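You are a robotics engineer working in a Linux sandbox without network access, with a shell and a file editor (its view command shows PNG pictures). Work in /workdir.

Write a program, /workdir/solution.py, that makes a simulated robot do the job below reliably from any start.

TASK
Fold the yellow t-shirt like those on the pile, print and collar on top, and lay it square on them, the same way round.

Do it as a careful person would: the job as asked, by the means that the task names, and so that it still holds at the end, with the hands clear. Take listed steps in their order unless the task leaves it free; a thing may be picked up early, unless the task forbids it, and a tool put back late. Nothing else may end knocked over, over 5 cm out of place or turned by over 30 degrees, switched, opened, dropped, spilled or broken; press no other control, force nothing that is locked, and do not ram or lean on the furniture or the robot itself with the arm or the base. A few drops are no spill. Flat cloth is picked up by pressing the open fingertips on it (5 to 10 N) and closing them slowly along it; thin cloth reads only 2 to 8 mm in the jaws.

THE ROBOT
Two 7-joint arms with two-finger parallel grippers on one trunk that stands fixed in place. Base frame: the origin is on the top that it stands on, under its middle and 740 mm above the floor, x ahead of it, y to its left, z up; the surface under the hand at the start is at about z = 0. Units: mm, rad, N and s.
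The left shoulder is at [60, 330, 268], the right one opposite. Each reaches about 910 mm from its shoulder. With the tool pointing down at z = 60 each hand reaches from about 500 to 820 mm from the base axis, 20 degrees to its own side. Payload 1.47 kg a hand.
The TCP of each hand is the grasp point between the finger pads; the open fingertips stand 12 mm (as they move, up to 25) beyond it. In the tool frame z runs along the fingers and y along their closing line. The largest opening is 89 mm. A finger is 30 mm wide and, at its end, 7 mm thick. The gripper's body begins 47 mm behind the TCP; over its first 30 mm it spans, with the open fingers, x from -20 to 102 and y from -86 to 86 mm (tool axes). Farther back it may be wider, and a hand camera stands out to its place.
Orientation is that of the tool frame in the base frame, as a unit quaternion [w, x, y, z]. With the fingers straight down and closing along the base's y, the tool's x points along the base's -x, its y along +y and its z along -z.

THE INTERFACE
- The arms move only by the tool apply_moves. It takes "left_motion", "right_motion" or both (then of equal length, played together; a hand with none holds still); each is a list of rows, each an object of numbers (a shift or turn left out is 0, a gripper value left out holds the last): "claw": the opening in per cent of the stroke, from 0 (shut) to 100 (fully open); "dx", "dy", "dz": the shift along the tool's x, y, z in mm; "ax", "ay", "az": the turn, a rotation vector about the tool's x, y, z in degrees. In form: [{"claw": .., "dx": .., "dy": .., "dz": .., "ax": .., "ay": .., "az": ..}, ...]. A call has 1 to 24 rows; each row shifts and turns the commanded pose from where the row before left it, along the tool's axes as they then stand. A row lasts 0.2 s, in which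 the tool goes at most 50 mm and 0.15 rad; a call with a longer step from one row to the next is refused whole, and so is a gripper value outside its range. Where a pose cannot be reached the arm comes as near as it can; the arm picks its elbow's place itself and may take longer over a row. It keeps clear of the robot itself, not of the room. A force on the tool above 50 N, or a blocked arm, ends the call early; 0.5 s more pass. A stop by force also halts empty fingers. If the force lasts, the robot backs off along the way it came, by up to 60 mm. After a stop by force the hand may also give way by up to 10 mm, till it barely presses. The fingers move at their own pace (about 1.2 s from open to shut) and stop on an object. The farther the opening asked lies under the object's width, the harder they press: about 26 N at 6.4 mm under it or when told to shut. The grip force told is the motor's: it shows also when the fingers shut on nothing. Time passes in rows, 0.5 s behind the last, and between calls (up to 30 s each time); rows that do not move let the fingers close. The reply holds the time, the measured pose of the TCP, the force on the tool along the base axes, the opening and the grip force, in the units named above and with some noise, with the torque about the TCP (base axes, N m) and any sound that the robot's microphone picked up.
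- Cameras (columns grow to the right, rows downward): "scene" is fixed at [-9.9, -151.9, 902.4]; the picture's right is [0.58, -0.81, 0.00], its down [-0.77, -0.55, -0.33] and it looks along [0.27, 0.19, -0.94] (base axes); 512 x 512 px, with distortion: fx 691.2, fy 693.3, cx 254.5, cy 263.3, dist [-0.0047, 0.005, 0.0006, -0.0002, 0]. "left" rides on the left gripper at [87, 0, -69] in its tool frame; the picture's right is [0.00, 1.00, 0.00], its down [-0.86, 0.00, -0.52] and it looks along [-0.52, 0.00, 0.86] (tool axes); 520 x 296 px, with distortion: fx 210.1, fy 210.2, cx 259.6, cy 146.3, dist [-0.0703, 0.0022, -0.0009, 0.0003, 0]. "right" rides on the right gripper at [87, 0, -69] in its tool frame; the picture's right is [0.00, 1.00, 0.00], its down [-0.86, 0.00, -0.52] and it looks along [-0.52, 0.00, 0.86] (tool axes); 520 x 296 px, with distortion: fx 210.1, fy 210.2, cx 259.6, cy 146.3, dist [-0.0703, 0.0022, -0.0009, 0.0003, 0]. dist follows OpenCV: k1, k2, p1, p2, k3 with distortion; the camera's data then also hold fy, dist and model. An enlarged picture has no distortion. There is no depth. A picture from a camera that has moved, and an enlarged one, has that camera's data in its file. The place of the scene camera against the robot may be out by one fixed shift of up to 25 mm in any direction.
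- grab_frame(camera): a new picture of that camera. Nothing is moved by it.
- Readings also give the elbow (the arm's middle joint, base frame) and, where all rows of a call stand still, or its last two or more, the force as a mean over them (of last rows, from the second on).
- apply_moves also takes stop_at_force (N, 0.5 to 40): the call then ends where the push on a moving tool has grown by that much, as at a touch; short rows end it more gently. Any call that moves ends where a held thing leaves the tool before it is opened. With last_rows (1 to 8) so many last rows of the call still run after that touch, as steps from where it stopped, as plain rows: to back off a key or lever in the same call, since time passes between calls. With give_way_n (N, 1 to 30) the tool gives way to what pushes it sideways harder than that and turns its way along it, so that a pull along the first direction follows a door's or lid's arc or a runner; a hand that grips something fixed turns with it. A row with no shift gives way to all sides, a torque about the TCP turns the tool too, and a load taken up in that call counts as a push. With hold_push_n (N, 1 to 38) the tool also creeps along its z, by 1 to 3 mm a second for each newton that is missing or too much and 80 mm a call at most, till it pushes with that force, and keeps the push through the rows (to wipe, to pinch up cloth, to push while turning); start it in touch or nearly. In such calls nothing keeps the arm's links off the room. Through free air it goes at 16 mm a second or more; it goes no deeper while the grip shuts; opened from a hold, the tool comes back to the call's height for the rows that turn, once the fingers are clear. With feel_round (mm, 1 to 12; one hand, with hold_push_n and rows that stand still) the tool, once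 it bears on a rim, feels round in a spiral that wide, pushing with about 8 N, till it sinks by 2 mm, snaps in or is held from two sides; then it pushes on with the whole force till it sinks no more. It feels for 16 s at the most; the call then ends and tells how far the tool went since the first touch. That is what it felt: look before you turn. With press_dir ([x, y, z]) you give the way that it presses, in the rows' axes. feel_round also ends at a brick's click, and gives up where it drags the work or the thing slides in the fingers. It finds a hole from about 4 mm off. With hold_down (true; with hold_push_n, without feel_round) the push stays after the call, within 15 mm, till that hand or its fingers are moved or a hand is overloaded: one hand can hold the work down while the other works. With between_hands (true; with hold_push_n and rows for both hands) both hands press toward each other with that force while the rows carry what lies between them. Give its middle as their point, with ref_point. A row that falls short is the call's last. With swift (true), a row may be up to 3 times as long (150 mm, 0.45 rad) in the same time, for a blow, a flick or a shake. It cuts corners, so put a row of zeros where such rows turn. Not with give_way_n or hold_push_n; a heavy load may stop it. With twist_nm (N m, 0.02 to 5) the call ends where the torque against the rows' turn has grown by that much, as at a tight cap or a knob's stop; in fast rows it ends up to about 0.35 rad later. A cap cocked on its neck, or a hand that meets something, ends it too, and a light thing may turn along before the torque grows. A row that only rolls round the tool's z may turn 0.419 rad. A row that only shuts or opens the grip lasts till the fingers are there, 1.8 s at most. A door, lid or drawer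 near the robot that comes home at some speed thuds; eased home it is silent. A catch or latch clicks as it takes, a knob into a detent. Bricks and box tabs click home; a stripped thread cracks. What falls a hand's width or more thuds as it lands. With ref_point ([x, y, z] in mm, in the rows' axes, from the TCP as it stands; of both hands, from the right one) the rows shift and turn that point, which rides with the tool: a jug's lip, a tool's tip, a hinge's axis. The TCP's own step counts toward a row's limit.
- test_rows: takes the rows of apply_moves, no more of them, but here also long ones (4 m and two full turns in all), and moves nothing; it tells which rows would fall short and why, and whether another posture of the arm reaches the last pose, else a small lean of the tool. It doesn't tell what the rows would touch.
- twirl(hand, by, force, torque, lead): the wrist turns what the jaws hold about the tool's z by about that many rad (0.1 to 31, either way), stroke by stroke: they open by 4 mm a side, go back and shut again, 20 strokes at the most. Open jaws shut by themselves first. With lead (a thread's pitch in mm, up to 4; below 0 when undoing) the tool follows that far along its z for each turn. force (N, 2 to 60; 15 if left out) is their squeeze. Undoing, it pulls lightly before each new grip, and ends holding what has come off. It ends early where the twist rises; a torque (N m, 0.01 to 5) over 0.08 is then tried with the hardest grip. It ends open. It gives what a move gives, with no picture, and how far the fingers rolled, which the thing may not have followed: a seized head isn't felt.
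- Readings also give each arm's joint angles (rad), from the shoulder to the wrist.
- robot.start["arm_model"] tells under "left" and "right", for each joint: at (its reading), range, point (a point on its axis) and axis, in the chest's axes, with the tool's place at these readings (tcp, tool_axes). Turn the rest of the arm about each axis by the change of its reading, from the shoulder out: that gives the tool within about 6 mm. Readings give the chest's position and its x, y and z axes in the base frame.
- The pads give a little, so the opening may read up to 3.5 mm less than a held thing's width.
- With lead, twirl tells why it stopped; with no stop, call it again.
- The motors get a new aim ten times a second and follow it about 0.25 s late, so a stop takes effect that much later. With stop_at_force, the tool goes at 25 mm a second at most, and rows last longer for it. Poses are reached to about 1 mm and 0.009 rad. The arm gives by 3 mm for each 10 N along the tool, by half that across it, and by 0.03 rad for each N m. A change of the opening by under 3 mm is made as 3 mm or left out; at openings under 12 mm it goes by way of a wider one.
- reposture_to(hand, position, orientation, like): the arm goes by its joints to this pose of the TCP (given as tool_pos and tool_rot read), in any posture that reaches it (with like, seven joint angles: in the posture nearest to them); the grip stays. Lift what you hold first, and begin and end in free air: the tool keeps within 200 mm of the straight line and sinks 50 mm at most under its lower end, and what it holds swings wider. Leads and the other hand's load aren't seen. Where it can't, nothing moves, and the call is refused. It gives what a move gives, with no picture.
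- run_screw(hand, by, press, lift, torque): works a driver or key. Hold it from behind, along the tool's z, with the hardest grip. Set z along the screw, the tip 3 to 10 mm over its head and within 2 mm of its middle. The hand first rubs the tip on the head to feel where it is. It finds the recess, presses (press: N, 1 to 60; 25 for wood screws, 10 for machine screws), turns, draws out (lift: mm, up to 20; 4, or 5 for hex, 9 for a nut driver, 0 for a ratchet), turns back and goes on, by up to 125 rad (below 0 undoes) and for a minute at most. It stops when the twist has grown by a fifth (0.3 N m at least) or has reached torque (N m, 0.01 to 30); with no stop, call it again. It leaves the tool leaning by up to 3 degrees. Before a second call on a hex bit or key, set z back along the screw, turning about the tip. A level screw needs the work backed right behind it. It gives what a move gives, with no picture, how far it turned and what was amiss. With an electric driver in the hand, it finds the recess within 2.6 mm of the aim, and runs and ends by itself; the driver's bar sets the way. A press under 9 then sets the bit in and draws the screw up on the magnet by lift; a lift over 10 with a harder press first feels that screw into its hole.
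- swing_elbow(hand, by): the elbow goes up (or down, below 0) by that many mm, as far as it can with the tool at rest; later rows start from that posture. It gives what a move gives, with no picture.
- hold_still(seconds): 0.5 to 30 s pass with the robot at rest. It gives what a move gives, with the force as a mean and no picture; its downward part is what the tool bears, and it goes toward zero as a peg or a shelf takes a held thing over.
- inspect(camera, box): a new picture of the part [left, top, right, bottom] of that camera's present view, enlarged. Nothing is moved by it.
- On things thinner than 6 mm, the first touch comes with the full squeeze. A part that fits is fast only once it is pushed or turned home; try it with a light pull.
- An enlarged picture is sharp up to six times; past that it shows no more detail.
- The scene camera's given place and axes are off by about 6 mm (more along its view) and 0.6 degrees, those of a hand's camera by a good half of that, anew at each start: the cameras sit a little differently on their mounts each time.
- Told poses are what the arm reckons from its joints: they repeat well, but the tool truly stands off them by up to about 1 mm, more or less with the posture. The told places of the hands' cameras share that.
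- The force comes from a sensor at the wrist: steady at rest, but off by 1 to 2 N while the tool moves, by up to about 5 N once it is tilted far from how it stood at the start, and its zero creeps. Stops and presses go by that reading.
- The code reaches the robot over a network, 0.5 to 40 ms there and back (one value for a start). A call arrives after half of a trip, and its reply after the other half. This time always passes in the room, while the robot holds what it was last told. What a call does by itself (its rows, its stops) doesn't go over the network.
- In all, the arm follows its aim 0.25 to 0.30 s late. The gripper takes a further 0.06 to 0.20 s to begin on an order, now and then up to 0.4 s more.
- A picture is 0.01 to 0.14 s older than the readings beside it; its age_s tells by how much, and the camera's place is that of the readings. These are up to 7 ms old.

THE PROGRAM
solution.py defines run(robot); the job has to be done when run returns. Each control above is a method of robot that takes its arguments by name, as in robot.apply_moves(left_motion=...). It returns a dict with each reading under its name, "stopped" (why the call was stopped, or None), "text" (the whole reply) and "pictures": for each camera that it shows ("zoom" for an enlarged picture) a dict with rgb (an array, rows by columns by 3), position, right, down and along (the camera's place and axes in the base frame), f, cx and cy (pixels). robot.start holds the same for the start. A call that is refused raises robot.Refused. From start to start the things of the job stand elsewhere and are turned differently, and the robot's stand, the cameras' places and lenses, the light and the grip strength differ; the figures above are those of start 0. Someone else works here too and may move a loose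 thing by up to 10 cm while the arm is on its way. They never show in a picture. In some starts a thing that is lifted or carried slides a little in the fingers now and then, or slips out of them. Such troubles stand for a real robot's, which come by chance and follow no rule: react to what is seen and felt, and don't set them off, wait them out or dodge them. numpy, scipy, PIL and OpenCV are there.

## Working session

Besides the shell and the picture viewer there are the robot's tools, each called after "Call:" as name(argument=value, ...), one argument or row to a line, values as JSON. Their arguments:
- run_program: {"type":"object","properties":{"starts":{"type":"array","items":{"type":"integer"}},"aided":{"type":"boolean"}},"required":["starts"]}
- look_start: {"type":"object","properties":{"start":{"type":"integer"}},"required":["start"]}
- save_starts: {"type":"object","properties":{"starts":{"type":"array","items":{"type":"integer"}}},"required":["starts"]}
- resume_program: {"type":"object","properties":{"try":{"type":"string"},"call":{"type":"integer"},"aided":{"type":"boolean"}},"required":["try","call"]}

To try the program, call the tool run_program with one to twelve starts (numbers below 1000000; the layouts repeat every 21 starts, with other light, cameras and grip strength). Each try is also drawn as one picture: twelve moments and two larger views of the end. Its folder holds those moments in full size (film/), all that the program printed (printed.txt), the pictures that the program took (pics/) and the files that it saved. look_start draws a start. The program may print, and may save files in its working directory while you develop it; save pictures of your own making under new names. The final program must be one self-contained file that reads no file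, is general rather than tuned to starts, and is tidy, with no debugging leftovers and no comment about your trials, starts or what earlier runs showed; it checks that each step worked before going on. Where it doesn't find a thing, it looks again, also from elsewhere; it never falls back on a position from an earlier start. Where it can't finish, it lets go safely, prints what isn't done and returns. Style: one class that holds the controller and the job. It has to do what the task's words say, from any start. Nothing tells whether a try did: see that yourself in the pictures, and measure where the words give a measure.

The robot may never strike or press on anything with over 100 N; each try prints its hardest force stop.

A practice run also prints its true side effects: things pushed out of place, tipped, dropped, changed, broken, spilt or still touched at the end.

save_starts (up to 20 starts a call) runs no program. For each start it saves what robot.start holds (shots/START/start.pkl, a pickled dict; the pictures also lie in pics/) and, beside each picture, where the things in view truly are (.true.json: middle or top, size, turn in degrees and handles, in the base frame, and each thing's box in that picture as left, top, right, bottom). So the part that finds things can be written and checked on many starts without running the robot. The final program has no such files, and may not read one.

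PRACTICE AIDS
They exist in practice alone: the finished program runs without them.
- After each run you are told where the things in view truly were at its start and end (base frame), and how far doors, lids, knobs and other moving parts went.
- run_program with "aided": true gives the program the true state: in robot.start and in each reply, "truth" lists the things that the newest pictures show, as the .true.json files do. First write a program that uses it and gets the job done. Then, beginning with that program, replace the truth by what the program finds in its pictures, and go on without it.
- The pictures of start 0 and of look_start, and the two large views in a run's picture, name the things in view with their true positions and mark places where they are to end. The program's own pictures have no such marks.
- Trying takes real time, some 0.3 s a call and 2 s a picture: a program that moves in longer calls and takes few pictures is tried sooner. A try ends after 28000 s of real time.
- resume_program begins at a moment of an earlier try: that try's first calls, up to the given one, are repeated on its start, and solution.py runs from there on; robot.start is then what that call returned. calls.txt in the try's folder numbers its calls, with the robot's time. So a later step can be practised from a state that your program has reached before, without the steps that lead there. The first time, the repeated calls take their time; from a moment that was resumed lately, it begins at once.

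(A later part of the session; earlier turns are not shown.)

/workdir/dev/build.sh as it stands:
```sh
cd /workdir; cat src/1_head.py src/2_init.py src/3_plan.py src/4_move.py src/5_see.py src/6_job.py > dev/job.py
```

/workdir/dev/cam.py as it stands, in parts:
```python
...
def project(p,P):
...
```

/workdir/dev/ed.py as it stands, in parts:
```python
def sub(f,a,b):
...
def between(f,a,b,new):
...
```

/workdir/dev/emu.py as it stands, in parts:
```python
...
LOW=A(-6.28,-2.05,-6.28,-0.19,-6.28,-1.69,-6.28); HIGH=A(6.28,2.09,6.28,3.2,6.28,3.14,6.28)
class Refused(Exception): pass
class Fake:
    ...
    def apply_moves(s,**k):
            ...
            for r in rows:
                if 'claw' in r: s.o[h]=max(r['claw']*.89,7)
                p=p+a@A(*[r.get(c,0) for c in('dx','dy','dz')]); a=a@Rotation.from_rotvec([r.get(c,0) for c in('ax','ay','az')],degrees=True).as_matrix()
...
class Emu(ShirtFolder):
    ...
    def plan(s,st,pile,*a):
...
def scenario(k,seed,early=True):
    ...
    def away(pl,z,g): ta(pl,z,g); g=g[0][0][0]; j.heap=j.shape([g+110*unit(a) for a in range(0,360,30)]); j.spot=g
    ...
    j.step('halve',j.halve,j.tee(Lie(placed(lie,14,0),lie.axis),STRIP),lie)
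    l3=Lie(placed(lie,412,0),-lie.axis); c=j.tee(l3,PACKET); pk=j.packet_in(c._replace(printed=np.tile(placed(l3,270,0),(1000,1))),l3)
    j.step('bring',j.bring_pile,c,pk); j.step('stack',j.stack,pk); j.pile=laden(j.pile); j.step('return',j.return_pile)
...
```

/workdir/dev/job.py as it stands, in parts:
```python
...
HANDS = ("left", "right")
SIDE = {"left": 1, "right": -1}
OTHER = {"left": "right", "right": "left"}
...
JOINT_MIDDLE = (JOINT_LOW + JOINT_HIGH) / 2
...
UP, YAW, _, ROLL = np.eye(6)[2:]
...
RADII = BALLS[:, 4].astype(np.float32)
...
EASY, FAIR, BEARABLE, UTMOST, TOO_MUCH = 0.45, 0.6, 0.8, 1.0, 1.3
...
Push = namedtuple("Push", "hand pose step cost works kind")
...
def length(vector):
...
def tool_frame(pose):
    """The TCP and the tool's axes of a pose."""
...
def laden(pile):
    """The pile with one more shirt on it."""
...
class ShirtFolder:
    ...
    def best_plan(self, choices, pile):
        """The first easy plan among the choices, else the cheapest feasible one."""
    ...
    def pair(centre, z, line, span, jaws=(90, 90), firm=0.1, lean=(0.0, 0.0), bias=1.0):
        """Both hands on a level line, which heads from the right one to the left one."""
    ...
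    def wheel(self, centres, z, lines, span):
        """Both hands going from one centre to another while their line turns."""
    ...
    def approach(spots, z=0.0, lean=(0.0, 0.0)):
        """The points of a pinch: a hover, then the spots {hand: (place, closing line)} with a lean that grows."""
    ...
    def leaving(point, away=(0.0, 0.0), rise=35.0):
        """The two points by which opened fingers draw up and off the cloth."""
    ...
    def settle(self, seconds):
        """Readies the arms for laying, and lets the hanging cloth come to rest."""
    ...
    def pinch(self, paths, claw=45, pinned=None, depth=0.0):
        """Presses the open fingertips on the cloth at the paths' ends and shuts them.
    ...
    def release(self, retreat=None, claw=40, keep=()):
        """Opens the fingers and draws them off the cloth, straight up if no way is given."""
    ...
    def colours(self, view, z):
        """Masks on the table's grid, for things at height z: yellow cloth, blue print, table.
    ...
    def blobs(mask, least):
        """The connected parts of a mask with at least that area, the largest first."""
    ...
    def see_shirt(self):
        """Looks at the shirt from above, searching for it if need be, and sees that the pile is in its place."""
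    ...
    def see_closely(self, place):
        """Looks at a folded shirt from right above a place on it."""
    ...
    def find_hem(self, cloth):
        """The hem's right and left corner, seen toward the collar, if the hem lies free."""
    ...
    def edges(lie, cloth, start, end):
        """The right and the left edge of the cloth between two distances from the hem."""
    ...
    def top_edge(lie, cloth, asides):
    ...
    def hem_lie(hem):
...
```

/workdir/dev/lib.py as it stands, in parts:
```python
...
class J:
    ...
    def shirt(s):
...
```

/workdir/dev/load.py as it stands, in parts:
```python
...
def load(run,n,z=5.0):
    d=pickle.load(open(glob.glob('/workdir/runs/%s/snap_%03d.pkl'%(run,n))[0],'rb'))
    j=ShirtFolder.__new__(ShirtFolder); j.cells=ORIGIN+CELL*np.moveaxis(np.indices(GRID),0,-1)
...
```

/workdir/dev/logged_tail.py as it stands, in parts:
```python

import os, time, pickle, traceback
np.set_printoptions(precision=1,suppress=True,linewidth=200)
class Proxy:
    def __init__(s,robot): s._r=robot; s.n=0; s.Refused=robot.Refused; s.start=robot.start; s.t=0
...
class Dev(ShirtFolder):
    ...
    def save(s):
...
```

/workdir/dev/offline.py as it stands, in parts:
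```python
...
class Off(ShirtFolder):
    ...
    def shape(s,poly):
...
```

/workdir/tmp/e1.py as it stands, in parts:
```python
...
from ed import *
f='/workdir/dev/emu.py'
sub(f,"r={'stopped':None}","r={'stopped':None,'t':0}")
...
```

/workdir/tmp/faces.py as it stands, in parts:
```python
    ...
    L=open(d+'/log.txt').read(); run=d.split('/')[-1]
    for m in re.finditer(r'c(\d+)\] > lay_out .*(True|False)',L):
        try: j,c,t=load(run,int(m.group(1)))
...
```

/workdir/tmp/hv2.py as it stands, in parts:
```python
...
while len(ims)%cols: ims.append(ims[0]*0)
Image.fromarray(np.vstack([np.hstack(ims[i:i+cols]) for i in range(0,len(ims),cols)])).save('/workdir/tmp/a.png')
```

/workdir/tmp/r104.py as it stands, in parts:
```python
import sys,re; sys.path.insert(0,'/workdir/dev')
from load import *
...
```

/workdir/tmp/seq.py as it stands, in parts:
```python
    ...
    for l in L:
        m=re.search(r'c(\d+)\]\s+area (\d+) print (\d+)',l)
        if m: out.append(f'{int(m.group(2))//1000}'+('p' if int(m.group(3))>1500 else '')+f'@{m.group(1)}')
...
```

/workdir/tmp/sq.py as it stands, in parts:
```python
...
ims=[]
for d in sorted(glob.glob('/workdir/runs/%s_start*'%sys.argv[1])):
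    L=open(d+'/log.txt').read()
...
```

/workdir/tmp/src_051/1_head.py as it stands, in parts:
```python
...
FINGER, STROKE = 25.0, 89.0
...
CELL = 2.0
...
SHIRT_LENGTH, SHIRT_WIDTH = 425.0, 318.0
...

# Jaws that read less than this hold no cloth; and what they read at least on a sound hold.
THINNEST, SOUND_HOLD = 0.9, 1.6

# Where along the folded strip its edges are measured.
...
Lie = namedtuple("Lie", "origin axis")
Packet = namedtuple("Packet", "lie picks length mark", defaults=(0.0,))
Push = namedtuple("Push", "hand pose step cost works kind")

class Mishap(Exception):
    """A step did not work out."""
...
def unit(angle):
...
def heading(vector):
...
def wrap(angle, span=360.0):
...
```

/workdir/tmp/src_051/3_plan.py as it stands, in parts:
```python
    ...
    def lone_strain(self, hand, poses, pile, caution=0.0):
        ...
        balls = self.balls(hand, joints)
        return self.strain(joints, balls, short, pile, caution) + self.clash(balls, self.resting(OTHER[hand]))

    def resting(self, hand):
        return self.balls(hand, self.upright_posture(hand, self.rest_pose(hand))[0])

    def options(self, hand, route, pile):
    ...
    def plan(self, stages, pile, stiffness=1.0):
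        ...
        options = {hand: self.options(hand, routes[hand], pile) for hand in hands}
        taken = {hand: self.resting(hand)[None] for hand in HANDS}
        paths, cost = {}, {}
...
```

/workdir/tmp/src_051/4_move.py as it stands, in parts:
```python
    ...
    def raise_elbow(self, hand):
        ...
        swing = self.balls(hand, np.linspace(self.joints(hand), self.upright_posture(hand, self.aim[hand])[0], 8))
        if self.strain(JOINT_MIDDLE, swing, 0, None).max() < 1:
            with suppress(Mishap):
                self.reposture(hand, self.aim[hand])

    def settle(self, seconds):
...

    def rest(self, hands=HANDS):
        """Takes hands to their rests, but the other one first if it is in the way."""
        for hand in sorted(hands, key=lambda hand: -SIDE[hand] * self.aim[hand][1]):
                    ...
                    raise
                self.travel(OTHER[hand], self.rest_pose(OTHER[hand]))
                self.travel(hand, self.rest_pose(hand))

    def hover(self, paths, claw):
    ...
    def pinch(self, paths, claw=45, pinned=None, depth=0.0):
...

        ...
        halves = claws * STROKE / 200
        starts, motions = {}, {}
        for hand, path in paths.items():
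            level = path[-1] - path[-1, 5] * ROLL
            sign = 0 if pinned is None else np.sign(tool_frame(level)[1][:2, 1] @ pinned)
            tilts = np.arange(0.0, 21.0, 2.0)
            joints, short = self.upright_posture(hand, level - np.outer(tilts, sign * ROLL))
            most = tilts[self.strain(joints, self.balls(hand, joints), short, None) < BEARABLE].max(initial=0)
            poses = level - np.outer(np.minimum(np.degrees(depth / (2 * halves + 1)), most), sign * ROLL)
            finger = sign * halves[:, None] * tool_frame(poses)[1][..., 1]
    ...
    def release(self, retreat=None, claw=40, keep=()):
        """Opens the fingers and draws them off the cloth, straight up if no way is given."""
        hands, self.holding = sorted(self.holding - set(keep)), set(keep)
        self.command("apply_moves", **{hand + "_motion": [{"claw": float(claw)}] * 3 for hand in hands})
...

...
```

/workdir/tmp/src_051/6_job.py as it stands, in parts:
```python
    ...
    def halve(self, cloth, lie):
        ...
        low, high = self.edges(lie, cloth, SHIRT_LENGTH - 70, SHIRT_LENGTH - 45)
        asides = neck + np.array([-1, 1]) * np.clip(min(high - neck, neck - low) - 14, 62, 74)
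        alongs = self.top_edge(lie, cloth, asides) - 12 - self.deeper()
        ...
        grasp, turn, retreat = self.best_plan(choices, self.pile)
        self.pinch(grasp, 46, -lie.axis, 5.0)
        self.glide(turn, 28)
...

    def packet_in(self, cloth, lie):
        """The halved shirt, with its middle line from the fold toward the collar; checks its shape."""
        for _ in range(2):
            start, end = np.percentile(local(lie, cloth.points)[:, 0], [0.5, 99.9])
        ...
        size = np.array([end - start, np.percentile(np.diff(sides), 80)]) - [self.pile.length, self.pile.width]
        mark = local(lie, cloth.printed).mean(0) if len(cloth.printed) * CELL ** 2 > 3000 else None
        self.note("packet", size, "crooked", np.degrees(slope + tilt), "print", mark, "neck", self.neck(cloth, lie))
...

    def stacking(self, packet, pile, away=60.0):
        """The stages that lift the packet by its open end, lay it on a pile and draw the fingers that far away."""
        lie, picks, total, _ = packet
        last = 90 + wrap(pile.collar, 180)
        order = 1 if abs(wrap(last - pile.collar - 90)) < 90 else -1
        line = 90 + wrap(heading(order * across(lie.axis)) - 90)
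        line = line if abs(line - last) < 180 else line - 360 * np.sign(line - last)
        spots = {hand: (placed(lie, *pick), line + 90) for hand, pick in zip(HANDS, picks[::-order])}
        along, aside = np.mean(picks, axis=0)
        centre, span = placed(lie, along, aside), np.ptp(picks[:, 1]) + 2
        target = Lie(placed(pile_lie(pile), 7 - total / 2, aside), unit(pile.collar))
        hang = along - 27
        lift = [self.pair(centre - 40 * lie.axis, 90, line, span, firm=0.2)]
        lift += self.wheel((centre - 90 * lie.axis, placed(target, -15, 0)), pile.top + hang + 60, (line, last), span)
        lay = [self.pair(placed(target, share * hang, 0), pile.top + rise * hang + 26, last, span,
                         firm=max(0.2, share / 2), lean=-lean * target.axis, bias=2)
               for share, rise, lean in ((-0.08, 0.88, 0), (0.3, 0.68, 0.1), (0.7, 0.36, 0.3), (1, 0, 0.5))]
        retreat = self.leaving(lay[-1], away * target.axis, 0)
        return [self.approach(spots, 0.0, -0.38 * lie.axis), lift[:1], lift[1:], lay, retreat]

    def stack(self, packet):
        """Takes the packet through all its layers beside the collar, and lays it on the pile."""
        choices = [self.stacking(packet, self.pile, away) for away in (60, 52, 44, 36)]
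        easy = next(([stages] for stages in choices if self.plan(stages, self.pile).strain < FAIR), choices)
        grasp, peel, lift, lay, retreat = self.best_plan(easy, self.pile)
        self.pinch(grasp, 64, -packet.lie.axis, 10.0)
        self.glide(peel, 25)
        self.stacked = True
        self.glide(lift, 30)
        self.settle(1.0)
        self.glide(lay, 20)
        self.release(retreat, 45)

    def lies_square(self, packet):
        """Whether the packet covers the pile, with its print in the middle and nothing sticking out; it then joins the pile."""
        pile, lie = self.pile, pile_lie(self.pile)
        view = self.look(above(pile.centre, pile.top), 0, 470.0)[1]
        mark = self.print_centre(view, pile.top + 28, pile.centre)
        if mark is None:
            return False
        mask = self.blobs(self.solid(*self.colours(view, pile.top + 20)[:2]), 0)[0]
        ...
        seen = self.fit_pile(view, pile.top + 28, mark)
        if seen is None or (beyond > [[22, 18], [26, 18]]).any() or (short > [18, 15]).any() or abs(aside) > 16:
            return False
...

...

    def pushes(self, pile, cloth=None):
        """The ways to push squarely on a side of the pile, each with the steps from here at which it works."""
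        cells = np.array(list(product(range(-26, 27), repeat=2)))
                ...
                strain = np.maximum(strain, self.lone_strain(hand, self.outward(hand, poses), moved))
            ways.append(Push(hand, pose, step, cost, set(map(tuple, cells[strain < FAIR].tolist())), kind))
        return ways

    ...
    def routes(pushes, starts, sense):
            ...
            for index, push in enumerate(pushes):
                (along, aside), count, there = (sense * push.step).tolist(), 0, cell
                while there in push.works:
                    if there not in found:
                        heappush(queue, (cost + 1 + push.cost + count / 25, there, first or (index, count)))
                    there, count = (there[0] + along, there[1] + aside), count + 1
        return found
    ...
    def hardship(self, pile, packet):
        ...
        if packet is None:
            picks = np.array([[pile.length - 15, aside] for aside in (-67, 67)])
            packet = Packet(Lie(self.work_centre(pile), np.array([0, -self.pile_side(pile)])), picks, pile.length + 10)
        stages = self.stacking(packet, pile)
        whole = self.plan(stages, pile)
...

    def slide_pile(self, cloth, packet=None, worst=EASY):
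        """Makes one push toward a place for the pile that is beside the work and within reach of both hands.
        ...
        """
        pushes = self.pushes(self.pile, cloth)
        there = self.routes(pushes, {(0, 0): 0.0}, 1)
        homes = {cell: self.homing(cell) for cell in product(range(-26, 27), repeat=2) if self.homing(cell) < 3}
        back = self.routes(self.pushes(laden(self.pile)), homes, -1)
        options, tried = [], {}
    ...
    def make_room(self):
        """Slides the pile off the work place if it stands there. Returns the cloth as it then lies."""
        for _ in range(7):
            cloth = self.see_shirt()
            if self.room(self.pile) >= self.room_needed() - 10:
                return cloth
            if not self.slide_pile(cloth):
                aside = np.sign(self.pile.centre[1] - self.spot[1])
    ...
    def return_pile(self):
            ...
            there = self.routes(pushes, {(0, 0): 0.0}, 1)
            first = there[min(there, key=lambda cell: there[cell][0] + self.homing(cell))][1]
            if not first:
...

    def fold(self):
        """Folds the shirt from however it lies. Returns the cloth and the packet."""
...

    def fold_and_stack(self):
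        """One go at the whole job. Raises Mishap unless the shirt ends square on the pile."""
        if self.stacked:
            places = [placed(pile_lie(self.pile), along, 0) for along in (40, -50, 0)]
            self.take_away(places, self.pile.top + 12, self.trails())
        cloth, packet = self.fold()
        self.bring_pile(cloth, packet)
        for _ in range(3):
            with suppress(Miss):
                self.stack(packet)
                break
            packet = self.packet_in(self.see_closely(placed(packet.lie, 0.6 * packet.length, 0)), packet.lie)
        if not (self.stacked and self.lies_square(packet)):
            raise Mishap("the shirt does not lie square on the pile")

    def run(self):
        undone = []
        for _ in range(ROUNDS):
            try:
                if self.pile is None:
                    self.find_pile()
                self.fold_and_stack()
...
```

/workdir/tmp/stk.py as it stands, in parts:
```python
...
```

```bash
cd /workdir; cat > tmp/e60.py <<'E'
import sys; sys.path.insert(0,'/workdir/dev')
from ed import *
# --- elbow swing allowed when it does not get worse
sub('4_move.py','''        if self.strain(JOINT_MIDDLE, swing, 0, None).max() < 1:
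''','''        strains = self.strain(JOINT_MIDDLE, swing, 0, None)
        if strains.max() < max(UTMOST, strains[0] + 0.05):
''')
# --- tilt limit with the other arm
sub('4_move.py','''        starts, motions = {}, {}
        for hand, path in paths.items():
            level = path[-1] - path[-1, 5] * ROLL
            sign = 0 if pinned is None else np.sign(tool_frame(level)[1][:2, 1] @ pinned)
            tilts = np.arange(0.0, 21.0, 2.0)
            joints, short = self.upright_posture(hand, level - np.outer(tilts, sign * ROLL))
            most = tilts[self.strain(joints, self.balls(hand, joints), short, None) < BEARABLE].max(initial=0)
''','''        levels = {hand: path[-1] - path[-1, 5] * ROLL for hand, path in paths.items()}
        starts, motions = {}, {}
        for hand, level in levels.items():
            sign = 0 if pinned is None else np.sign(tool_frame(level)[1][:2, 1] @ pinned)
            tilts = np.arange(0.0, 21.0, 2.0)
            joints, short = self.upright_posture(hand, level - np.outer(tilts, sign * ROLL))
            balls, others = self.balls(hand, joints), self.standing(OTHER[hand], levels.get(OTHER[hand]))
            strains = np.maximum(self.strain(joints, balls, short, None), self.clash(balls, others, RADII, RADII))
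            most = tilts[strains < BEARABLE].max(initial=0)
''')
sub('3_plan.py','''    def resting(self, hand):
        return self.balls(hand, self.upright_posture(hand, self.rest_pose(hand))[0])
''','''    def standing(self, hand, pose=None):
        """The balls of an arm in a pose, or at its rest."""
        return self.balls(hand, self.upright_posture(hand, self.rest_pose(hand) if pose is None else pose)[0])
''')
sub('3_plan.py','self.clash(balls, self.resting(OTHER[hand]))','self.clash(balls, self.standing(OTHER[hand]))')
sub('3_plan.py','{hand: self.resting(hand)[None] for hand in HANDS}','{hand: self.standing(hand)[None] for hand in HANDS}')
# --- rest: draw the arms apart
sub('4_move.py','''        """Takes hands to their rests, but the other one first if it is in the way."""''',
'''        """Takes hands to their rests. If one has no free way, both draw apart and the other one goes first."""''')
sub('4_move.py','''                    raise
                self.travel(OTHER[hand], self.rest_pose(OTHER[hand]))
''','''                    raise
                self.draw_apart()
                self.travel(OTHER[hand], self.rest_pose(OTHER[hand]))
''')
sub('4_move.py','''    def rest(self, hands=HANDS):
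''','''    def draw_apart(self):
        """Takes the empty hands up, away from the trunk and toward their own sides, as they are turned."""
        paths = {}
        for hand, pose in self.aim.items():
            high = pose + max(190 - pose[2], 0) * UP
            paths[hand] = [high, high + [np.clip(300 - pose[0], 0, 80), 60 * SIDE[hand], 0, 0, 0, 0]]
        with suppress(Mishap):
            self.glide(paths)

    def rest(self, hands=HANDS):
''')
# --- release: always end clear of the cloth
sub('4_move.py','''        """Opens the fingers and draws them off the cloth, straight up if no way is given."""
''','''        """Opens the fingers and draws them off the cloth, straight up if no way is given or if it ends short."""
''')
sub('4_move.py','''        with suppress(Mishap):
            self.glide(retreat or {hand: [self.aim[hand] + 80 * UP] for hand in hands})
''','''        heights = {hand: self.aim[hand][2] + 80 for hand in hands}
        with suppress(Mishap):
            if retreat:
                self.glide(retreat)
        rises = {hand: heights[hand] - self.aim[hand][2] for hand in hands}
        if max(rises.values()) > 20:
            with suppress(Mishap):
                self.play({hand: self.aim[hand] + np.linspace(0, rise, 4)[:, None] * UP for hand, rise in rises.items()})
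''')
# --- pushes: strain as a cost
sub('6_job.py','''    def pushes(self, pile, cloth=None):
        """The ways to push squarely on a side of the pile, each with the steps from here at which it works."""''',
'''    def pushes(self, pile, cloth=None, limit=BEARABLE):
        """The ways to push squarely on a side of the pile, each with its strain at the steps from here where it works."""''')
sub('6_job.py','''            ways.append(Push(hand, pose, step, cost, set(map(tuple, cells[strain < FAIR].tolist())), kind))
''','''            works = dict(zip(map(tuple, cells[strain < limit].tolist()), strain[strain < limit].tolist()))
            ways.append(Push(hand, pose, step, cost, works, kind))
''')
sub('6_job.py','''                (along, aside), count, there = (sense * push.step).tolist(), 0, cell
                while there in push.works:
                    if there not in found:
                        heappush(queue, (cost + 1 + push.cost + count / 25, there, first or (index, count)))
''','''                (along, aside), count, there, strain = (sense * push.step).tolist(), 0, cell, 0.0
                while there in push.works:
                    strain = max(strain, push.works[there])
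                    if there not in found:
                        price = 1 + push.cost + count / 25 + 8 * strain ** 2
                        heappush(queue, (cost + price, there, first or (index, count)))
''')
sub('6_job.py','def slide_pile(self, cloth, packet=None, worst=EASY):','def slide_pile(self, cloth, packet=None, worst=EASY, limit=BEARABLE):')
sub('6_job.py','pushes = self.pushes(self.pile, cloth)\n','pushes = self.pushes(self.pile, cloth, limit)\n')
sub('6_job.py','self.routes(self.pushes(laden(self.pile)), homes, -1)','self.routes(self.pushes(laden(self.pile), None, limit), homes, -1)')
sub('6_job.py','''        for _ in range(7):
            cloth = self.see_shirt()''','''        for attempt in range(7):
            cloth = self.see_shirt()''')
sub('6_job.py','if not self.slide_pile(cloth):','if not self.slide_pile(cloth, limit=BEARABLE if attempt else FAIR):')
sub('6_job.py','there[cell][0] + self.homing(cell))][1]','there[cell][0] + 2 * self.homing(cell))][1]')
# --- halving
sub('6_job.py','np.clip(min(high - neck, neck - low) - 14, 62, 74)','np.clip(min(high - neck, neck - low) - 12, 70, 75)')
E
python tmp/e60.py && bash dev/build.sh && grep -n "resting" dev/*.py tmp/r*.py | head; python tmp/r104.py | cut -c1-150
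```

```text
Pile(centre=array([268.33,  86.34]), collar=np.float64(-164.21924591064453), length=np.float64(217.22719158876083), width=np.float64(182.9164692019252
[442. 135.]    ....###################...........
[422. 130.]    ....#######################.......
[403. 124.]    ....######################bbbb....
[384. 119.]    ....#####################bbbbbbbbb
[365. 114.]    ...######################bbbbbbbbb
[345. 108.]    ...######################bbbbbbbbb
[326. 103.]    ...tttttttttt############bbbbbbbbb
[307.  97.]    ............t###########bbbbbbbbbb
[288.  92.]    .............###########bbbbbbbbbb
[268.  86.]    ..............######O###bbbbbbbbbb
[249.  81.]    ..............ttt#######bbbbbbbbbb
[230.  75.]    ..............tttt######bbbbbbbbbb
[211.  70.]    ..............ttttt#####bbbbbbbbbb
[191.  65.]    .................ttt####bbbbbbbbbb
[172.  59.]    ....................t###bbbbbbbbbb
[153.  54.]    ..................................
Pile(centre=array([237.5 , 206.11]), collar=np.float64(-165.96375560760498), length=np.float64(217.22719158876083), width=np.float64(182.9164692019252
[412. 250.]    ..........####################....
[393. 245.]    ..........#######################b
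[373. 240.]    ..........######################bb
[354. 235.]    ..........#####################bbb
[335. 230.]    .........######################bbb
[315. 226.]    .........######################bbb
[296. 221.]    .........tttttttttt############bbb
[276. 216.]    .................tt############bbb
[257. 211.]    ...................############bbb
[237. 206.]    ....................O##########bbb
[218. 201.]    .....................t#########bbb
[199. 196.]    .....................ttt#######bbb
[179. 192.]    .....................tttt######bbb
[160. 187.]    .......................ttt#####bbb
[140. 182.]    ...........................tttt...
[121. 177.]    ..................................
```

```bash
cd /workdir; python tmp/stk.py 051_start85:282:290 051_start84:583:592 051_start92:166:174| cut -c1-170; cat dev/why.py; grep -m1 "  pile" runs/051_start85/log.txt | cut -c1-300;  grep -m1 "  pile" runs/051_start84/log.txt | cut -c1-300
```

```text
051_start85:282:290
   283 556 repos l[421,220,280,-50,0,0] F[0.1,-0.1,0.0] o88.7 q0.0 r[400,-440,260,0,0,0] F[-0.3,-0.3,-0.4] o88.4 q-0.0 
   284 559 repos l[481,-201,110,5,0,0] F[0.3,-0.2,0.3] o88.7 q0.0 r[400,-440,260,0,0,0] F[-0.5,-0.3,-0.4] o88.4 q-0.0 
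   285 560 repos l[481,-201,110,5,0,0] F[-0.1,0.0,0.1] o88.7 q0.0 r[320,-439,280,2,0,0] F[-0.5,-0.6,-0.1] o88.4 q-0.0 
   286 562 repos l[481,-201,110,5,0,0] F[-0.2,-0.1,0.1] o88.7 q0.0 r[255,-207,110,5,12,0] F[-0.3,-1.0,-0.5] o88.4 q0.0 
   287 563 apply l[481,-201,110,5,0,0] F[-0.2,-0.3,0.2] o56.8 q0.0 r[255,-207,110,5,12,0] F[-0.4,-0.8,-0.3] o56.4 q0.0 
   288 565 apply l[421,-205,16,5,12,10] F[0.6,-0.2,-1.5] o56.8 q0.0 r[290,-218,14,5,0,10] F[-0.2,-0.7,-0.1] o56.4 q-0.2 
   289 567 apply l[418,-176,8,5,12,10] F[1.6,-1.3,5.7] o4.4 q0.0 r[287,-187,8,5,0,20] F[-2.2,-1.6,1.5] o7.5 q-0.5 
   290 569 apply l[417,-169,46,5,6,5] F[0.3,-0.1,-0.2] o3.7 q0.0 r[287,-182,50,-2,-12,4] F[-0.3,-0.2,-0.6] o6.8 q0.3 
051_start84:583:592
   585 1167 repos l[400,440,260,0,0,0] F[0.6,0.4,-0.5] o31.2 q-0.0 r[319,221,279,26,0,0] F[0.5,-0.6,0.0] o88.8 q0.0 
   586 1168 repos l[400,440,260,0,0,0] F[0.5,0.4,-0.6] o31.2 q-0.0 r[481,179,109,7,0,0] F[0.9,-1.4,0.4] o88.8 q0.0 
   587 1169 repos l[320,440,280,4,0,0] F[0.7,0.6,-0.3] o31.2 q0.0 r[480,180,110,7,0,0] F[0.0,-0.8,0.4] o88.8 q0.0 
   588 1172 repos l[232,150,110,7,0,12] F[0.4,0.4,-0.3] o31.2 q0.0 r[481,180,110,7,0,0] F[0.1,-0.9,0.4] o88.8 q0.0 
   589 1173 apply l[233,150,110,7,0,12] F[0.5,0.6,-0.4] o57.2 q0.0 r[481,180,110,7,0,0] F[0.1,-1.0,0.3] o56.8 q0.0 
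   590 1174 apply l[291,156,15,7,0,-8] F[0.8,0.3,-0.2] o57.2 q-0.3 r[423,176,19,7,12,-9] F[0.3,-0.4,1.2] o56.8 q0.0 
   591 1177 apply l[295,126,8,7,0,-8] F[0.1,2.0,5.1] o4.8 q-0.3 r[426,144,10,7,12,-16] F[1.0,0.2,3.1] o3.6 q-0.0 
   592 1178 apply l[294,118,92,7,0,0] F[0.5,0.9,-1.1] o4.4 q-0.1 r[427,133,92,7,12,0] F[0.6,-1.4,0.6] o3.2 q0.1 
051_start92:166:174
   168 328 repos l[400,441,260,0,0,0] F[-0.8,0.1,0.0] o31.2 q-0.0 r[420,-220,280,32,0,0] F[0.4,-0.4,-0.3] o88.8 q0.0 
   169 330 repos l[400,441,260,0,0,0] F[-0.3,-0.1,-0.1] o31.2 q-0.0 r[480,238,109,-12,12,12] F[0.4,0.0,0.1] o88.8 q0.0 
   170 332 repos l[255,209,110,3,12,12] F[-0.7,0.3,0.1] o31.2 q-0.0 r[480,238,110,-12,12,12] F[0.5,-0.2,-0.2] o88.8 q0.0 
   171 333 apply l[255,209,110,3,12,12] F[-0.2,0.3,0.0] o57.1 q-0.0 r[480,238,110,-12,12,12] F[0.6,0.0,-0.3] o56.9 q0.0 
   172 335 apply l[288,228,17,18,12,-10] F[-0.2,0.6,0.1] o57.1 q-0.4 r[422,234,18,-12,12,-4] F[0.8,-0.5,-0.2] o56.9 q-0.0 
   173 338 apply l[296,199,12,18,12,-20] F[0.2,1.0,1.9] o7.6 q-0.5 r[415,209,12,-11,12,-4] F[1.3,1.6,6.1] o5.5 q-0.0 
   174 339 apply l[290,188,92,4,0,0] F[-0.4,1.4,-2.3] o7.2 q0.0 r[425,193,90,3,12,0] F[0.9,-1.4,2.1] o4.8 q0.0 
import numpy as np
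def why(j,plan,pile,G):
    RADII=G['RADII']; out=[]
    dense=j.subdivide(plan.paths,60); B={}
    for h,poses in dense.items():
        Q,S=j.upright_posture(h,poses); b=B[h]=j.balls(h,Q); st=j.strain(Q,b,S,pile); k=st.argmax()
        out.append(f"{h} strain {st[k]:.2f} at {poses[k].astype(int)} q {Q[k].round(2)} short {S[k]:.0f} rear {(b[k,:,0]-RADII).min():.0f} front {(b[k,:,0]+RADII).max():.0f}")
    if len(B)==2:
        g=np.linalg.norm(B['left'][:,:,None]-B['right'][:,None],axis=-1)-RADII[:,None]-RADII; k=np.unravel_index(g.argmin(),g.shape); out.append(f"gap {g.min():.0f} {list(map(int,k))} {dense['left'][k[0]].astype(int)} {dense['right'][k[0]].astype(int)}")
    return '\n   '.join(out)
[74s t=43 c31]   pile Pile(centre=array([199.1, -78.5]), collar=np.float64(-10.954063415527344), length=np.float64(212.44698166195974), width=np.float64(181.52205571164734), top=np.float64(58.78020321139073), mark=array([-37.1,   4. ]), skew=0.0) 678 [-590.  894.]
[81s t=48 c33]   pile Pile(centre=array([ 260.7, -424.6]), collar=np.float64(-3.5763320922851562), length=np.float64(214.13008659407905), width=np.float64(180.82008341022953), top=np.float64(60.89902864784283), mark=array([-38. ,   4.3]), skew=0.0) 684 [-902.  606.]
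```

```bash
cd /workdir; cat > tmp/rnd.py <<'E'
import sys,re; sys.path.insert(0,'/workdir/dev')
from load import *
def rnd(j,view,z,near):
    pr=ndimage.binary_fill_holes(ndimage.binary_closing(j.colours(view,z)[1],iterations=3))
    b=min(j.blobs(pr,3000),key=lambda b:length(j.cells[b].mean(0)-near)); P=j.cells[b]
    w=np.sqrt(np.linalg.eigvalsh(np.cov(P.T)))*4
    r=cv2.minEnclosingCircle(P.astype(np.float32))[1]
    return w.round(),round(w[0]/w[1],2),round(len(P)*4/(np.pi*r*r),2)
for d in sorted(glob.glob('/workdir/runs/05[01]_start*')):
    run=d.split('/')[-1]; L=open(d+'/log.txt').read()
    for m in re.finditer(r'c(\d+)\] (packet|square)',L):
        n=int(m.group(1)); s=pickle.load(open(d+'/snap_%03d.pkl'%n,'rb')); j,c,_=load(run,n,10.)
        if m.group(2)=='packet': print(run[4:],n,'packet',*rnd(j,s['view'],10.,c.points.mean(0)))
        else: print('                                        ',n,'square',*rnd(j,s['view'],j.pile.top+28,j.pile.centre))
E
python tmp/rnd.py
```

```text
start72 154 packet [103. 110.] 0.93 0.92
                                         195 square [105. 109.] 0.97 0.96
start73 139 packet [112. 114.] 0.99 0.97
                                         168 square [108. 110.] 0.98 0.97
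start75 149 packet [106. 114.] 0.93 0.94
                                         183 square [ 99. 109.] 0.91 0.89
start80 156 packet [110. 113.] 0.97 0.96
                                         186 square [106. 109.] 0.97 0.97
start81 194 packet [109. 114.] 0.96 0.96
                                         223 square [ 94. 114.] 0.83 0.82
start103 536 packet [105. 113.] 0.92 0.89
                                         559 square [ 88. 104.] 0.84 0.85
start84 206 packet [ 92. 112.] 0.82 0.83
start84 367 packet [110. 114.] 0.96 0.94
start84 581 packet [109. 113.] 0.96 0.94
start85 277 packet [ 96. 116.] 0.82 0.82
                                         307 square [ 99. 116.] 0.85 0.85
start85 446 packet [ 77. 109.] 0.7 0.66
                                         475 square [ 96. 108.] 0.89 0.89
start86 155 packet [103. 112.] 0.92 0.92
                                         180 square [102. 118.] 0.87 0.75
start86 337 packet [108. 113.] 0.96 0.95
                                         360 square [103. 109.] 0.94 0.92
start86 504 packet [104. 113.] 0.92 0.92
                                         531 square [100. 111.] 0.91 0.9
start86 658 packet [108. 111.] 0.97 0.97
                                         685 square [ 97. 109.] 0.89 0.87
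start89 305 packet [102. 117.] 0.87 0.86
                                         331 square [102. 112.] 0.91 0.92
start90 153 packet [102. 112.] 0.91 0.91
                                         184 square [ 96. 111.] 0.87 0.85
start90 330 packet [105. 112.] 0.94 0.93
                                         354 square [ 99. 110.] 0.9 0.89
start92 164 packet [100. 112.] 0.9 0.9
                                         188 square [101. 109.] 0.93 0.92
start93 145 packet [ 94. 109.] 0.86 0.84
                                         181 square [ 96. 107.] 0.9 0.89
start94 141 packet [106. 113.] 0.94 0.94
                                         165 square [103. 108.] 0.96 0.95
start94 295 packet [105. 114.] 0.92 0.9
                                         319 square [ 86. 108.] 0.8 0.82
start94 550 packet [100. 115.] 0.87 0.85
                                         575 square [101. 108.] 0.93 0.93
start97 316 packet [106. 114.] 0.92 0.88
                                         353 square [105. 113.] 0.94 0.93
start99 150 packet [ 92. 116.] 0.79 0.8
                                         178 square [102. 108.] 0.94 0.94
```

```bash
cd /workdir; cat > tmp/e61.py <<'E'
import sys; sys.path.insert(0,'/workdir/dev')
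from ed import *
sub('1_head.py','''# Jaws that read less than this hold no cloth; and what they read at least on a sound hold.
THINNEST, SOUND_HOLD = 0.9, 1.6
''','''# What the jaws read at least on any cloth, on a sound hold, and on all layers of the folded shirt.
THINNEST, SOUND_HOLD, FULL_HOLD = 0.9, 1.6, 5.1
''')
sub('1_head.py','''Packet = namedtuple("Packet", "lie picks length mark", defaults=(0.0,))
''','''Packet = namedtuple("Packet", "lie asides fingers length mark", defaults=(0.0,))
''')
sub('6_job.py','''    def packet_in(self, cloth, lie):
        """The halved shirt, with its middle line from the fold toward the collar; checks its shape."""
''','''    def packet_in(self, cloth, strip, lie):
        """The halved shirt, with its middle line from the fold toward the collar; checks its shape.

        To pick it up, one finger stands just beyond its open end, and the other well inside the hidden hem.
        """
''')
between('6_job.py','        mark = local(lie, cloth.printed).mean(0) if len','    def stacking(','''        if len(cloth.printed) * CELL ** 2 < 3000:
            raise Mishap("the print is not on top")
        mark, (narrow, wide) = local(lie, cloth.printed).mean(0), np.sqrt(np.linalg.eigvalsh(np.cov(cloth.printed.T)))
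        self.note("packet", size, "crooked", np.degrees(slope + tilt), "print", mark, "round", narrow / wide)
        if abs(mark[1]) > 20 or narrow < 0.75 * wide or not ((size > [-16, -16]) & (size < [28, 26])).all():
            raise Mishap("the halved shirt is not neat")
        total = local(lie, cloth.points)[:, 0].max()
        low, high = self.edges(lie, cloth, total - 65, total - 40)
        asides = (low + high) / 2 + np.array([-1, 1]) * min((high - low) / 2 - 21, 67)
        edge = self.top_edge(lie, cloth, np.r_[asides, asides + [-10, 10]]).max()
        inner = np.clip(self.top_edge(lie, strip, asides).min() - 36, edge - 57, edge - 47.5)
        self.note("picks", inner, edge, asides, total)
        return Packet(lie, asides, np.array([inner, edge + 9.5]), total, mark[0])

''')
between('6_job.py','    def stacking(','    def lies_square(','''    def stacking(self, packet, pile, away=60.0):
        """The stages that lift the packet by its open end, lay it on a pile and draw the fingers that far away."""
        lie, asides, fingers, total, _ = packet
        last = 90 + wrap(pile.collar, 180)
        order = 1 if abs(wrap(last - pile.collar - 90)) < 90 else -1
        line = 90 + wrap(heading(order * across(lie.axis)) - 90)
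        line = line if abs(line - last) < 180 else line - 360 * np.sign(line - last)
        spots = {hand: (placed(lie, fingers.mean(), aside), line + 90) for hand, aside in zip(HANDS, asides[::-order])}
        hang, span = fingers[0] + 1.5, np.ptp(asides) + 2
        centre = placed(lie, hang, asides.mean())
        target = Lie(placed(pile_lie(pile), 4 - total / 2, asides.mean()), unit(pile.collar))
        lift = [self.pair(centre - 13 * lie.axis, 90, line, span, firm=0.2)]
        lift += self.wheel((centre - 63 * lie.axis, placed(target, -15, 0)), pile.top + hang + 60, (line, last), span)
        lay = [self.pair(placed(target, share * hang, 0), pile.top + rise * hang + 25, last, span,
                         firm=max(0.2, share / 2), lean=-lean * target.axis, bias=2)
               for share, rise, lean in ((-0.08, 0.88, 0), (0.3, 0.68, 0.1), (0.7, 0.36, 0.3), (1, 0, 0.5))]
        retreat = self.leaving(lay[-1], away * target.axis, 0)
        return [self.approach(spots, 0.0, -0.38 * lie.axis), lift[:1], lift[1:], lay, retreat]

    @staticmethod
    def afloat(poses, inward):
        """Poses raised by as much as the open finger on the cloth's side reaches below the middle of the fingertips."""
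        axes = tool_frame(poses)[1]
        sinking = -20 * axes[..., 2, 1] * np.sign(axes[..., :2, 1] @ inward)
        return poses + np.multiply.outer(15 * abs(axes[..., 2, 0]) + np.maximum(sinking, 0), UP)

    def grasp_packet(self, packet):
        """Pinches the packet beside its collar, and deeper if its lowest layer is not in the jaws.

        Returns the paths for the rest of the way.
        """
        for deeper in (0, 8, 16):
            deep = packet._replace(fingers=packet.fingers + [-deeper, deeper / 3])
            choices = [self.stacking(deep, self.pile, away) for away in (np.ptp(deep.fingers) + 3, 52, 44, 36)]
            easy = next(([stages] for stages in choices if self.plan(stages, self.pile).strain < FAIR), choices)
            grasp, *paths = self.best_plan(easy, self.pile)
            self.pinch(grasp, int(min(np.ptp(deep.fingers) / STROKE * 100, 100)), -packet.lie.axis, 10 + deeper / 4)
            if min(self.now[hand + "_opening"] for hand in HANDS) > FULL_HOLD or deeper == 16:
                return paths
            self.glide({hand: [self.aim[hand] + 17 * UP] for hand in HANDS})
            sweep = np.r_[55 * packet.lie.axis, 0, 0, 0, 0]
            self.release({hand: [self.aim[hand] + sweep, self.aim[hand] + sweep + 85 * UP] for hand in HANDS}, 45)

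    def stack(self, packet):
        """Lays the packet on the pile."""
        peel, lift, lay, retreat = self.grasp_packet(packet)
        for hand in HANDS:
            lay[hand][-1], retreat[hand] = (self.afloat(poses, -unit(self.pile.collar)) for poses in (lay[hand][-1], retreat[hand]))
        self.glide(peel, 25)
        self.stacked = True
        self.glide(lift, 30)
        self.settle(1.0)
        self.glide(lay, 20)
        self.release(retreat, 45)

''')
sub('6_job.py','(beyond > [[22, 18], [26, 18]]).any() or (short > [18, 15]).any()','(beyond > [[21, 19], [26, 19]]).any() or (short > [22, 15]).any()')
sub('6_job.py','''            picks = np.array([[pile.length - 15, aside] for aside in (-67, 67)])
            packet = Packet(Lie(self.work_centre(pile), np.array([0, -self.pile_side(pile)])), picks, pile.length + 10)
''','''            lie = Lie(self.work_centre(pile), np.array([0, -self.pile_side(pile)]))
            packet = Packet(lie, np.array([-67, 67]), pile.length + np.array([-43, 14]), pile.length + 10)
''')
between('6_job.py','    def fold(self):','    def run(self):','''    def fold_and_stack(self):
        """One go at the whole job. Raises Mishap unless the shirt ends square on the pile."""
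        if self.stacked:
            places = [placed(pile_lie(self.pile), along, 0) for along in (40, -50, 0)]
            self.take_away(places, self.pile.top + 12, self.trails())
        strip, lie = self.fold_sides(*self.flatten())
        for _ in range(4):
            with suppress(Miss):
                self.halve(self.see_closely(placed(lie, SHIRT_LENGTH - 40, 0)), lie)
                break
        for _ in range(3):
            cloth = self.see_closely(placed(lie, SHIRT_LENGTH / 5, 0))
            packet = self.packet_in(cloth, strip, Lie(lie.origin, -lie.axis))
            self.bring_pile(cloth, packet)
            with suppress(Miss):
                self.stack(packet)
                break
        if not (self.stacked and self.lies_square(packet)):
            raise Mishap("the shirt does not lie square on the pile")

''')
sub('/workdir/dev/emu.py',"pk=j.packet_in(c._replace(printed=np.tile(placed(l3,270,0),(1000,1))),l3)","pk=j.packet_in(c._replace(printed=placed(l3,270,0)+30*unit(np.arange(1000.)*3.6).T),c,l3)")
sub('/workdir/dev/emu.py',"s.o[h]=max(r['claw']*.89,7)","s.o[h]=max(r['claw']*.89,THICK)")
sub('/workdir/dev/emu.py',"class Refused(Exception): pass","import os\nTHICK=float(os.environ.get('THICK',7))\nclass Refused(Exception): pass")
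E
python tmp/e61.py && bash dev/build.sh && time bash dev/emuall.sh -3
```

```text
== 0 room fold:6/0.03 fold:10/0.35 halve:11/0.03 bring:27/0.07 stack:56/0.28 return 4s
== 1 [l>[323 417]] room:1/0.00 fold:8/0.22 fold:5/0.03 halve:12/0.07 bring:25/0.17 stack:45/0.19 [l>[198 -87]] return 12s
== 2 room fold:8/0.05 fold:5/0.01 halve:22/0.07 bring:85/1.01 stack:66/0.34 return 10s
== 3 room fold:13/0.18 fold:5/0.03 halve:22/0.22 bring:7/0.01 stack:46/0.29 return 4s
== 4 room fold:10/0.11 fold:5/0.05 halve:18/0.15 bring:7/0.00 stack:26/0.01 return 4s
== 5 [r>[392 297]] [r>[362 349]] room:7/0.00 fold:8/0.05 fold:5/0.03 halve:26/0.02 bring:7/0.00 stack:38/0.23 [l>[392 297]] [l>[322 257]] return 13s
== 6 room fold:8/0.17 fold:6/0.04 halve:15/0.21 [l>[373 461]] bring:7/0.01 stack:40/0.25 [l>[216 548]] return 14s
== 7 room fold:9/0.08 fold:5/0.04 halve:15/0.12 bring:7/0.00 stack:26/0.02 return 5s
== 8 [r>[ 363 -348]] room:26/0.33 fold:5/0.02 fold:10/0.12 halve:13/0.23 bring:27/0.33 stack:39/0.33 [r>[ 260 -154]] return 11s
== 9 room fold:9/0.09 fold:5/0.01 halve:17/0.29 [l>[391 664]] [l>[318 393]] bring:8/0.00 stack:33/0.18 [l>[391 664]] [l>[294 689]] return 16s
== 10 [l>[326 371]] room:7/0.00 fold:8/0.03 fold:5/0.01 halve:26/0.04 bring:7/0.00 stack:29/0.09 [l>[276 115]] return 7s
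== 11 room fold:7/0.02 fold:5/0.05 halve:11/0.02 bring:7/0.00 stack:26/0.07 return 4s
== 12 room fold:6/0.03 fold:9/0.31 halve:13/0.07 bring:9/0.02 stack:30/0.28 return 4s
== 13 room fold:11/0.07 fold:6/0.02 halve:19/0.28 [l>[377 619]] [l>[345 361]] bring:16/0.40 stack:35/0.40 [l>[377 619]] [l>[218 638]] return 13s
== 14 room fold:8/0.03 fold:5/0.02 halve:20/0.18 bring:7/0.02 stack:36/0.08 return 4s
== 15 room fold:17/0.24 fold:6/0.03 halve:33/0.12 bring:15/0.32 stack:51/0.32 return 4s
== 16 room fold:8/0.19 fold:5/0.02 halve:18/0.17 bring:7/0.00 stack:41/0.05 return 4s
== 17 room fold:10/0.32 fold:5/0.01 halve:22/0.19 bring:7/0.00 stack:33/0.05 return 4s
== 18 room fold:8/0.18 fold:5/0.02 halve:20/0.12 bring:7/0.00 stack:30/0.08 return 4s
== 19 [r>[278 363]] room:16/0.33 fold:27/0.45 fold:5/0.01 halve:41/0.95 bring:17/0.35 stack:45/0.35 [l>[267 284]] return 8s
== 20 [r>[292  -3]] [l>[408  28]] [l>[315 376]] room:7/0.00 fold:7/0.17 fold:6/0.04 halve:19/0.29 bring:7/0.00 stack:26/0.05 [l>[382 125]] [l>[266  94]] return 14s
real	1m34.024s
user	2m38.707s
sys	0m5.525s
```

```bash
cd /workdir; cat > tmp/e62.py <<'E'
import sys; sys.path.insert(0,'/workdir/dev')
from ed import *
sub('3_plan.py','''    @staticmethod
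    def rest_pose(hand):''','''    def first_easy(self, groups):
        """The best plan in the first group of choices that holds a fair one, else in all of them."""
        for choices in groups:
            if any(self.plan(stages, self.pile).strain < FAIR for stages in choices):
                return self.best_plan(choices, self.pile)
        return self.best_plan(sum(groups, []), self.pile)

    @staticmethod
    def rest_pose(hand):''')
sub('6_job.py','''            choices = [self.stacking(deep, self.pile, away) for away in (np.ptp(deep.fingers) + 3, 52, 44, 36)]
            easy = next(([stages] for stages in choices if self.plan(stages, self.pile).strain < FAIR), choices)
            grasp, *paths = self.best_plan(easy, self.pile)
''','''            grasp, *paths = self.first_easy([[self.stacking(deep, self.pile, away)]
                                             for away in (np.ptp(deep.fingers) + 3, 52, 44, 36)])
''')
between('6_job.py','        asides = neck + np.array([-1, 1]) * np.clip(min(high - neck','        self.pinch(grasp, 46','''        groups = []
        for half in (np.clip(min(high - neck, neck - low) - 12, 70, 75), 66, 60):
            asides = neck + np.array([-half, half])
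            alongs = self.top_edge(lie, cloth, asides) - 12 - self.deeper()
            starts = [placed(lie, *pick) for pick in zip(alongs, asides)]
            ways = 2 * alongs - alongs.mean() - 24
            groups.append([self.turning(dict(zip(HANDS, starts[::order])), dict(zip(HANDS, ways[::order])),
                                        -lie.axis, 24, 0.2) for order in (1, -1)])
        self.note("halve", alongs, neck, low, high)
        grasp, turn, retreat = self.first_easy(groups)
''')
E
python tmp/e62.py && bash dev/build.sh; cat > tmp/face.py <<'E'
import sys,re; sys.path.insert(0,'/workdir/dev')
from load import *
from cam import ortho
from PIL import Image
rows=[]
for b in sys.argv[1:]:
  for d in sorted(glob.glob('/workdir/runs/%s_start*'%b)):
    run=d.split('/')[-1]
    try: L=open(d+'/log.txt').read()
    except: continue
    A=list(re.finditer(r'c(\d+)\]\s+area (\d+) print (\d+)',L))
    for a,n in zip(A,A[1:]):
        seg=L[a.end():n.start()]
        if '> lay_out' in seg and 'pinch 40' in seg and 'spread' not in seg and 'trail' not in seg and 'missed' not in seg and 'slipped' not in seg:
            try: j,c,_=load(run,int(a.group(1)))
            except Exception as e: continue
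            hem=j.find_hem(c)
            if not hem: continue
            lie=j.hem_lie(hem); top=j.top_edge(lie,c,[0])[0]; said=re.findall(r'up (\w+)',seg)
            if not said: said=[str(j.faces_up(c,hem))]
            pr=local(lie,c.printed)[:,0] if len(c.printed) else np.array([0])
            wrong=int(n.group(3))>1500; truly=(said[-1]=='True')!=wrong
            rows.append((run,int(a.group(1)),truly,wrong,top,len(c.printed)*4,pr.min(),pr.max(),int(a.group(2)),int(n.group(2)),lie))
rows.sort(key=lambda r:(r[5]>40,r[4]))
ims=[]
for r in rows:
    print(r[0][4:],r[1],'UP' if r[2] else 'down','WRONG' if r[3] else '','top %.0f print %d %.0f..%.0f area %d -> %d'%r[4:10])
    if r[5]<=40:
        lie=r[10]; p=pickle.load(open('/workdir/runs/%s/snap_%03d.pkl'%r[:2],'rb'))['picture']; j=load(*r[:2])[0]
        g=np.stack(np.meshgrid(np.arange(440,-20,-2.),np.arange(260,-260,-2.),indexing='ij'),-1); P=lie.origin+g[...,:1]*lie.axis+g[...,1:]*across(lie.axis)
        im=cv2.remap(p['rgb'],j.project(p,np.dstack([P,np.full(P.shape[:2],5.)])).astype(np.float32),None,cv2.INTER_LINEAR)
        cv2.putText(im,f"{r[0][9:]} c{r[1]} {'UP' if r[2] else 'down'} {r[4]:.0f}",(4,14),0,.5,(255,0,0) if r[3] else (255,255,255),1); ims.append(im)
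cols=6
while len(ims)%cols: ims.append(ims[0]*0)
Image.fromarray(np.vstack([np.hstack(ims[i:i+cols]) for i in range(0,len(ims),cols)])).save('/workdir/tmp/a.png')
E
python tmp/face.py 050 051
```

```text
start103 625 down WRONG top 180 print 0 0..0 area 66116 -> 110040
start99 76 UP  top 220 print 0 0..0 area 75660 -> 140472
start103 72 down WRONG top 253 print 0 0..0 area 86092 -> 135868
start103 272 down WRONG top 264 print 0 0..0 area 85028 -> 100532
start103 157 down WRONG top 267 print 0 0..0 area 90080 -> 129356
start94 437 down WRONG top 271 print 0 0..0 area 92328 -> 140104
start99 238 UP  top 283 print 0 0..0 area 90716 -> 132416
start94 73 UP  top 287 print 0 0..0 area 99624 -> 145448
start97 62 down WRONG top 290 print 0 0..0 area 99408 -> 138252
start73 73 UP  top 298 print 0 0..0 area 101764 -> 145556
start77 87 down  top 306 print 0 0..0 area 102192 -> 134288
start66 118 UP WRONG top 316 print 0 0..0 area 109136 -> 140696
start97 215 UP WRONG top 318 print 0 0..0 area 110580 -> 141144
start75 79 down  top 320 print 0 0..0 area 109716 -> 137732
start86 89 down  top 327 print 0 0..0 area 114596 -> 134640
start81 128 down  top 330 print 0 0..0 area 115364 -> 138032
start89 127 down  top 330 print 0 0..0 area 97252 -> 101988
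start86 592 down  top 331 print 0 0..0 area 114720 -> 136680
start84 476 UP WRONG top 331 print 0 0..0 area 73636 -> 124712
start89 160 down  top 331 print 0 0..0 area 97044 -> 126860
start72 88 down  top 340 print 0 0..0 area 119900 -> 138368
start86 438 down  top 342 print 0 0..0 area 116388 -> 133112
start94 405 down  top 346 print 0 0..0 area 100280 -> 111352
start84 300 down  top 347 print 0 0..0 area 120932 -> 142724
start92 98 down  top 381 print 0 0..0 area 128436 -> 139712
start90 87 down  top 386 print 0 0..0 area 133144 -> 136648
start84 137 down  top 390 print 0 0..0 area 106440 -> 133956
start99 257 down  top 413 print 0 0..0 area 132416 -> 134820
start103 126 down  top 415 print 0 0..0 area 125240 -> 120140
start78 100 UP  top 267 print 5484 178..267 area 95388 -> 139440
start74 122 down WRONG top 271 print 4376 225..302 area 100860 -> 141260
start103 107 UP  top 282 print 3624 214..282 area 87916 -> 125240
start103 455 down  top 283 print 1812 251..287 area 99436 -> 137728
start103 221 down WRONG top 285 print 2144 249..285 area 96712 -> 135124
start85 206 UP  top 298 print 5036 221..304 area 102848 -> 138192
start74 90 down WRONG top 299 print 416 130..184 area 94496 -> 99116
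start94 485 down  top 306 print 236 300..308 area 106988 -> 138804
start97 96 UP  top 324 print 1596 222..266 area 109208 -> 142944
start80 89 UP  top 326 print 5876 222..326 area 115284 -> 137492
start94 227 UP  top 334 print 6432 222..334 area 119852 -> 140420
start84 513 UP  top 356 print 5588 228..328 area 120796 -> 139724
start93 77 UP  top 356 print 3500 213..284 area 117356 -> 141980
start86 269 UP  top 358 print 3572 224..294 area 123424 -> 139608
start90 262 UP  top 367 print 5184 215..308 area 121152 -> 132816
start89 236 UP  top 376 print 5652 222..314 area 127640 -> 141556
start97 248 UP  top 380 print 4036 227..311 area 131232 -> 141920
start85 368 UP  top 410 print 3564 228..328 area 116900 -> 134456
```

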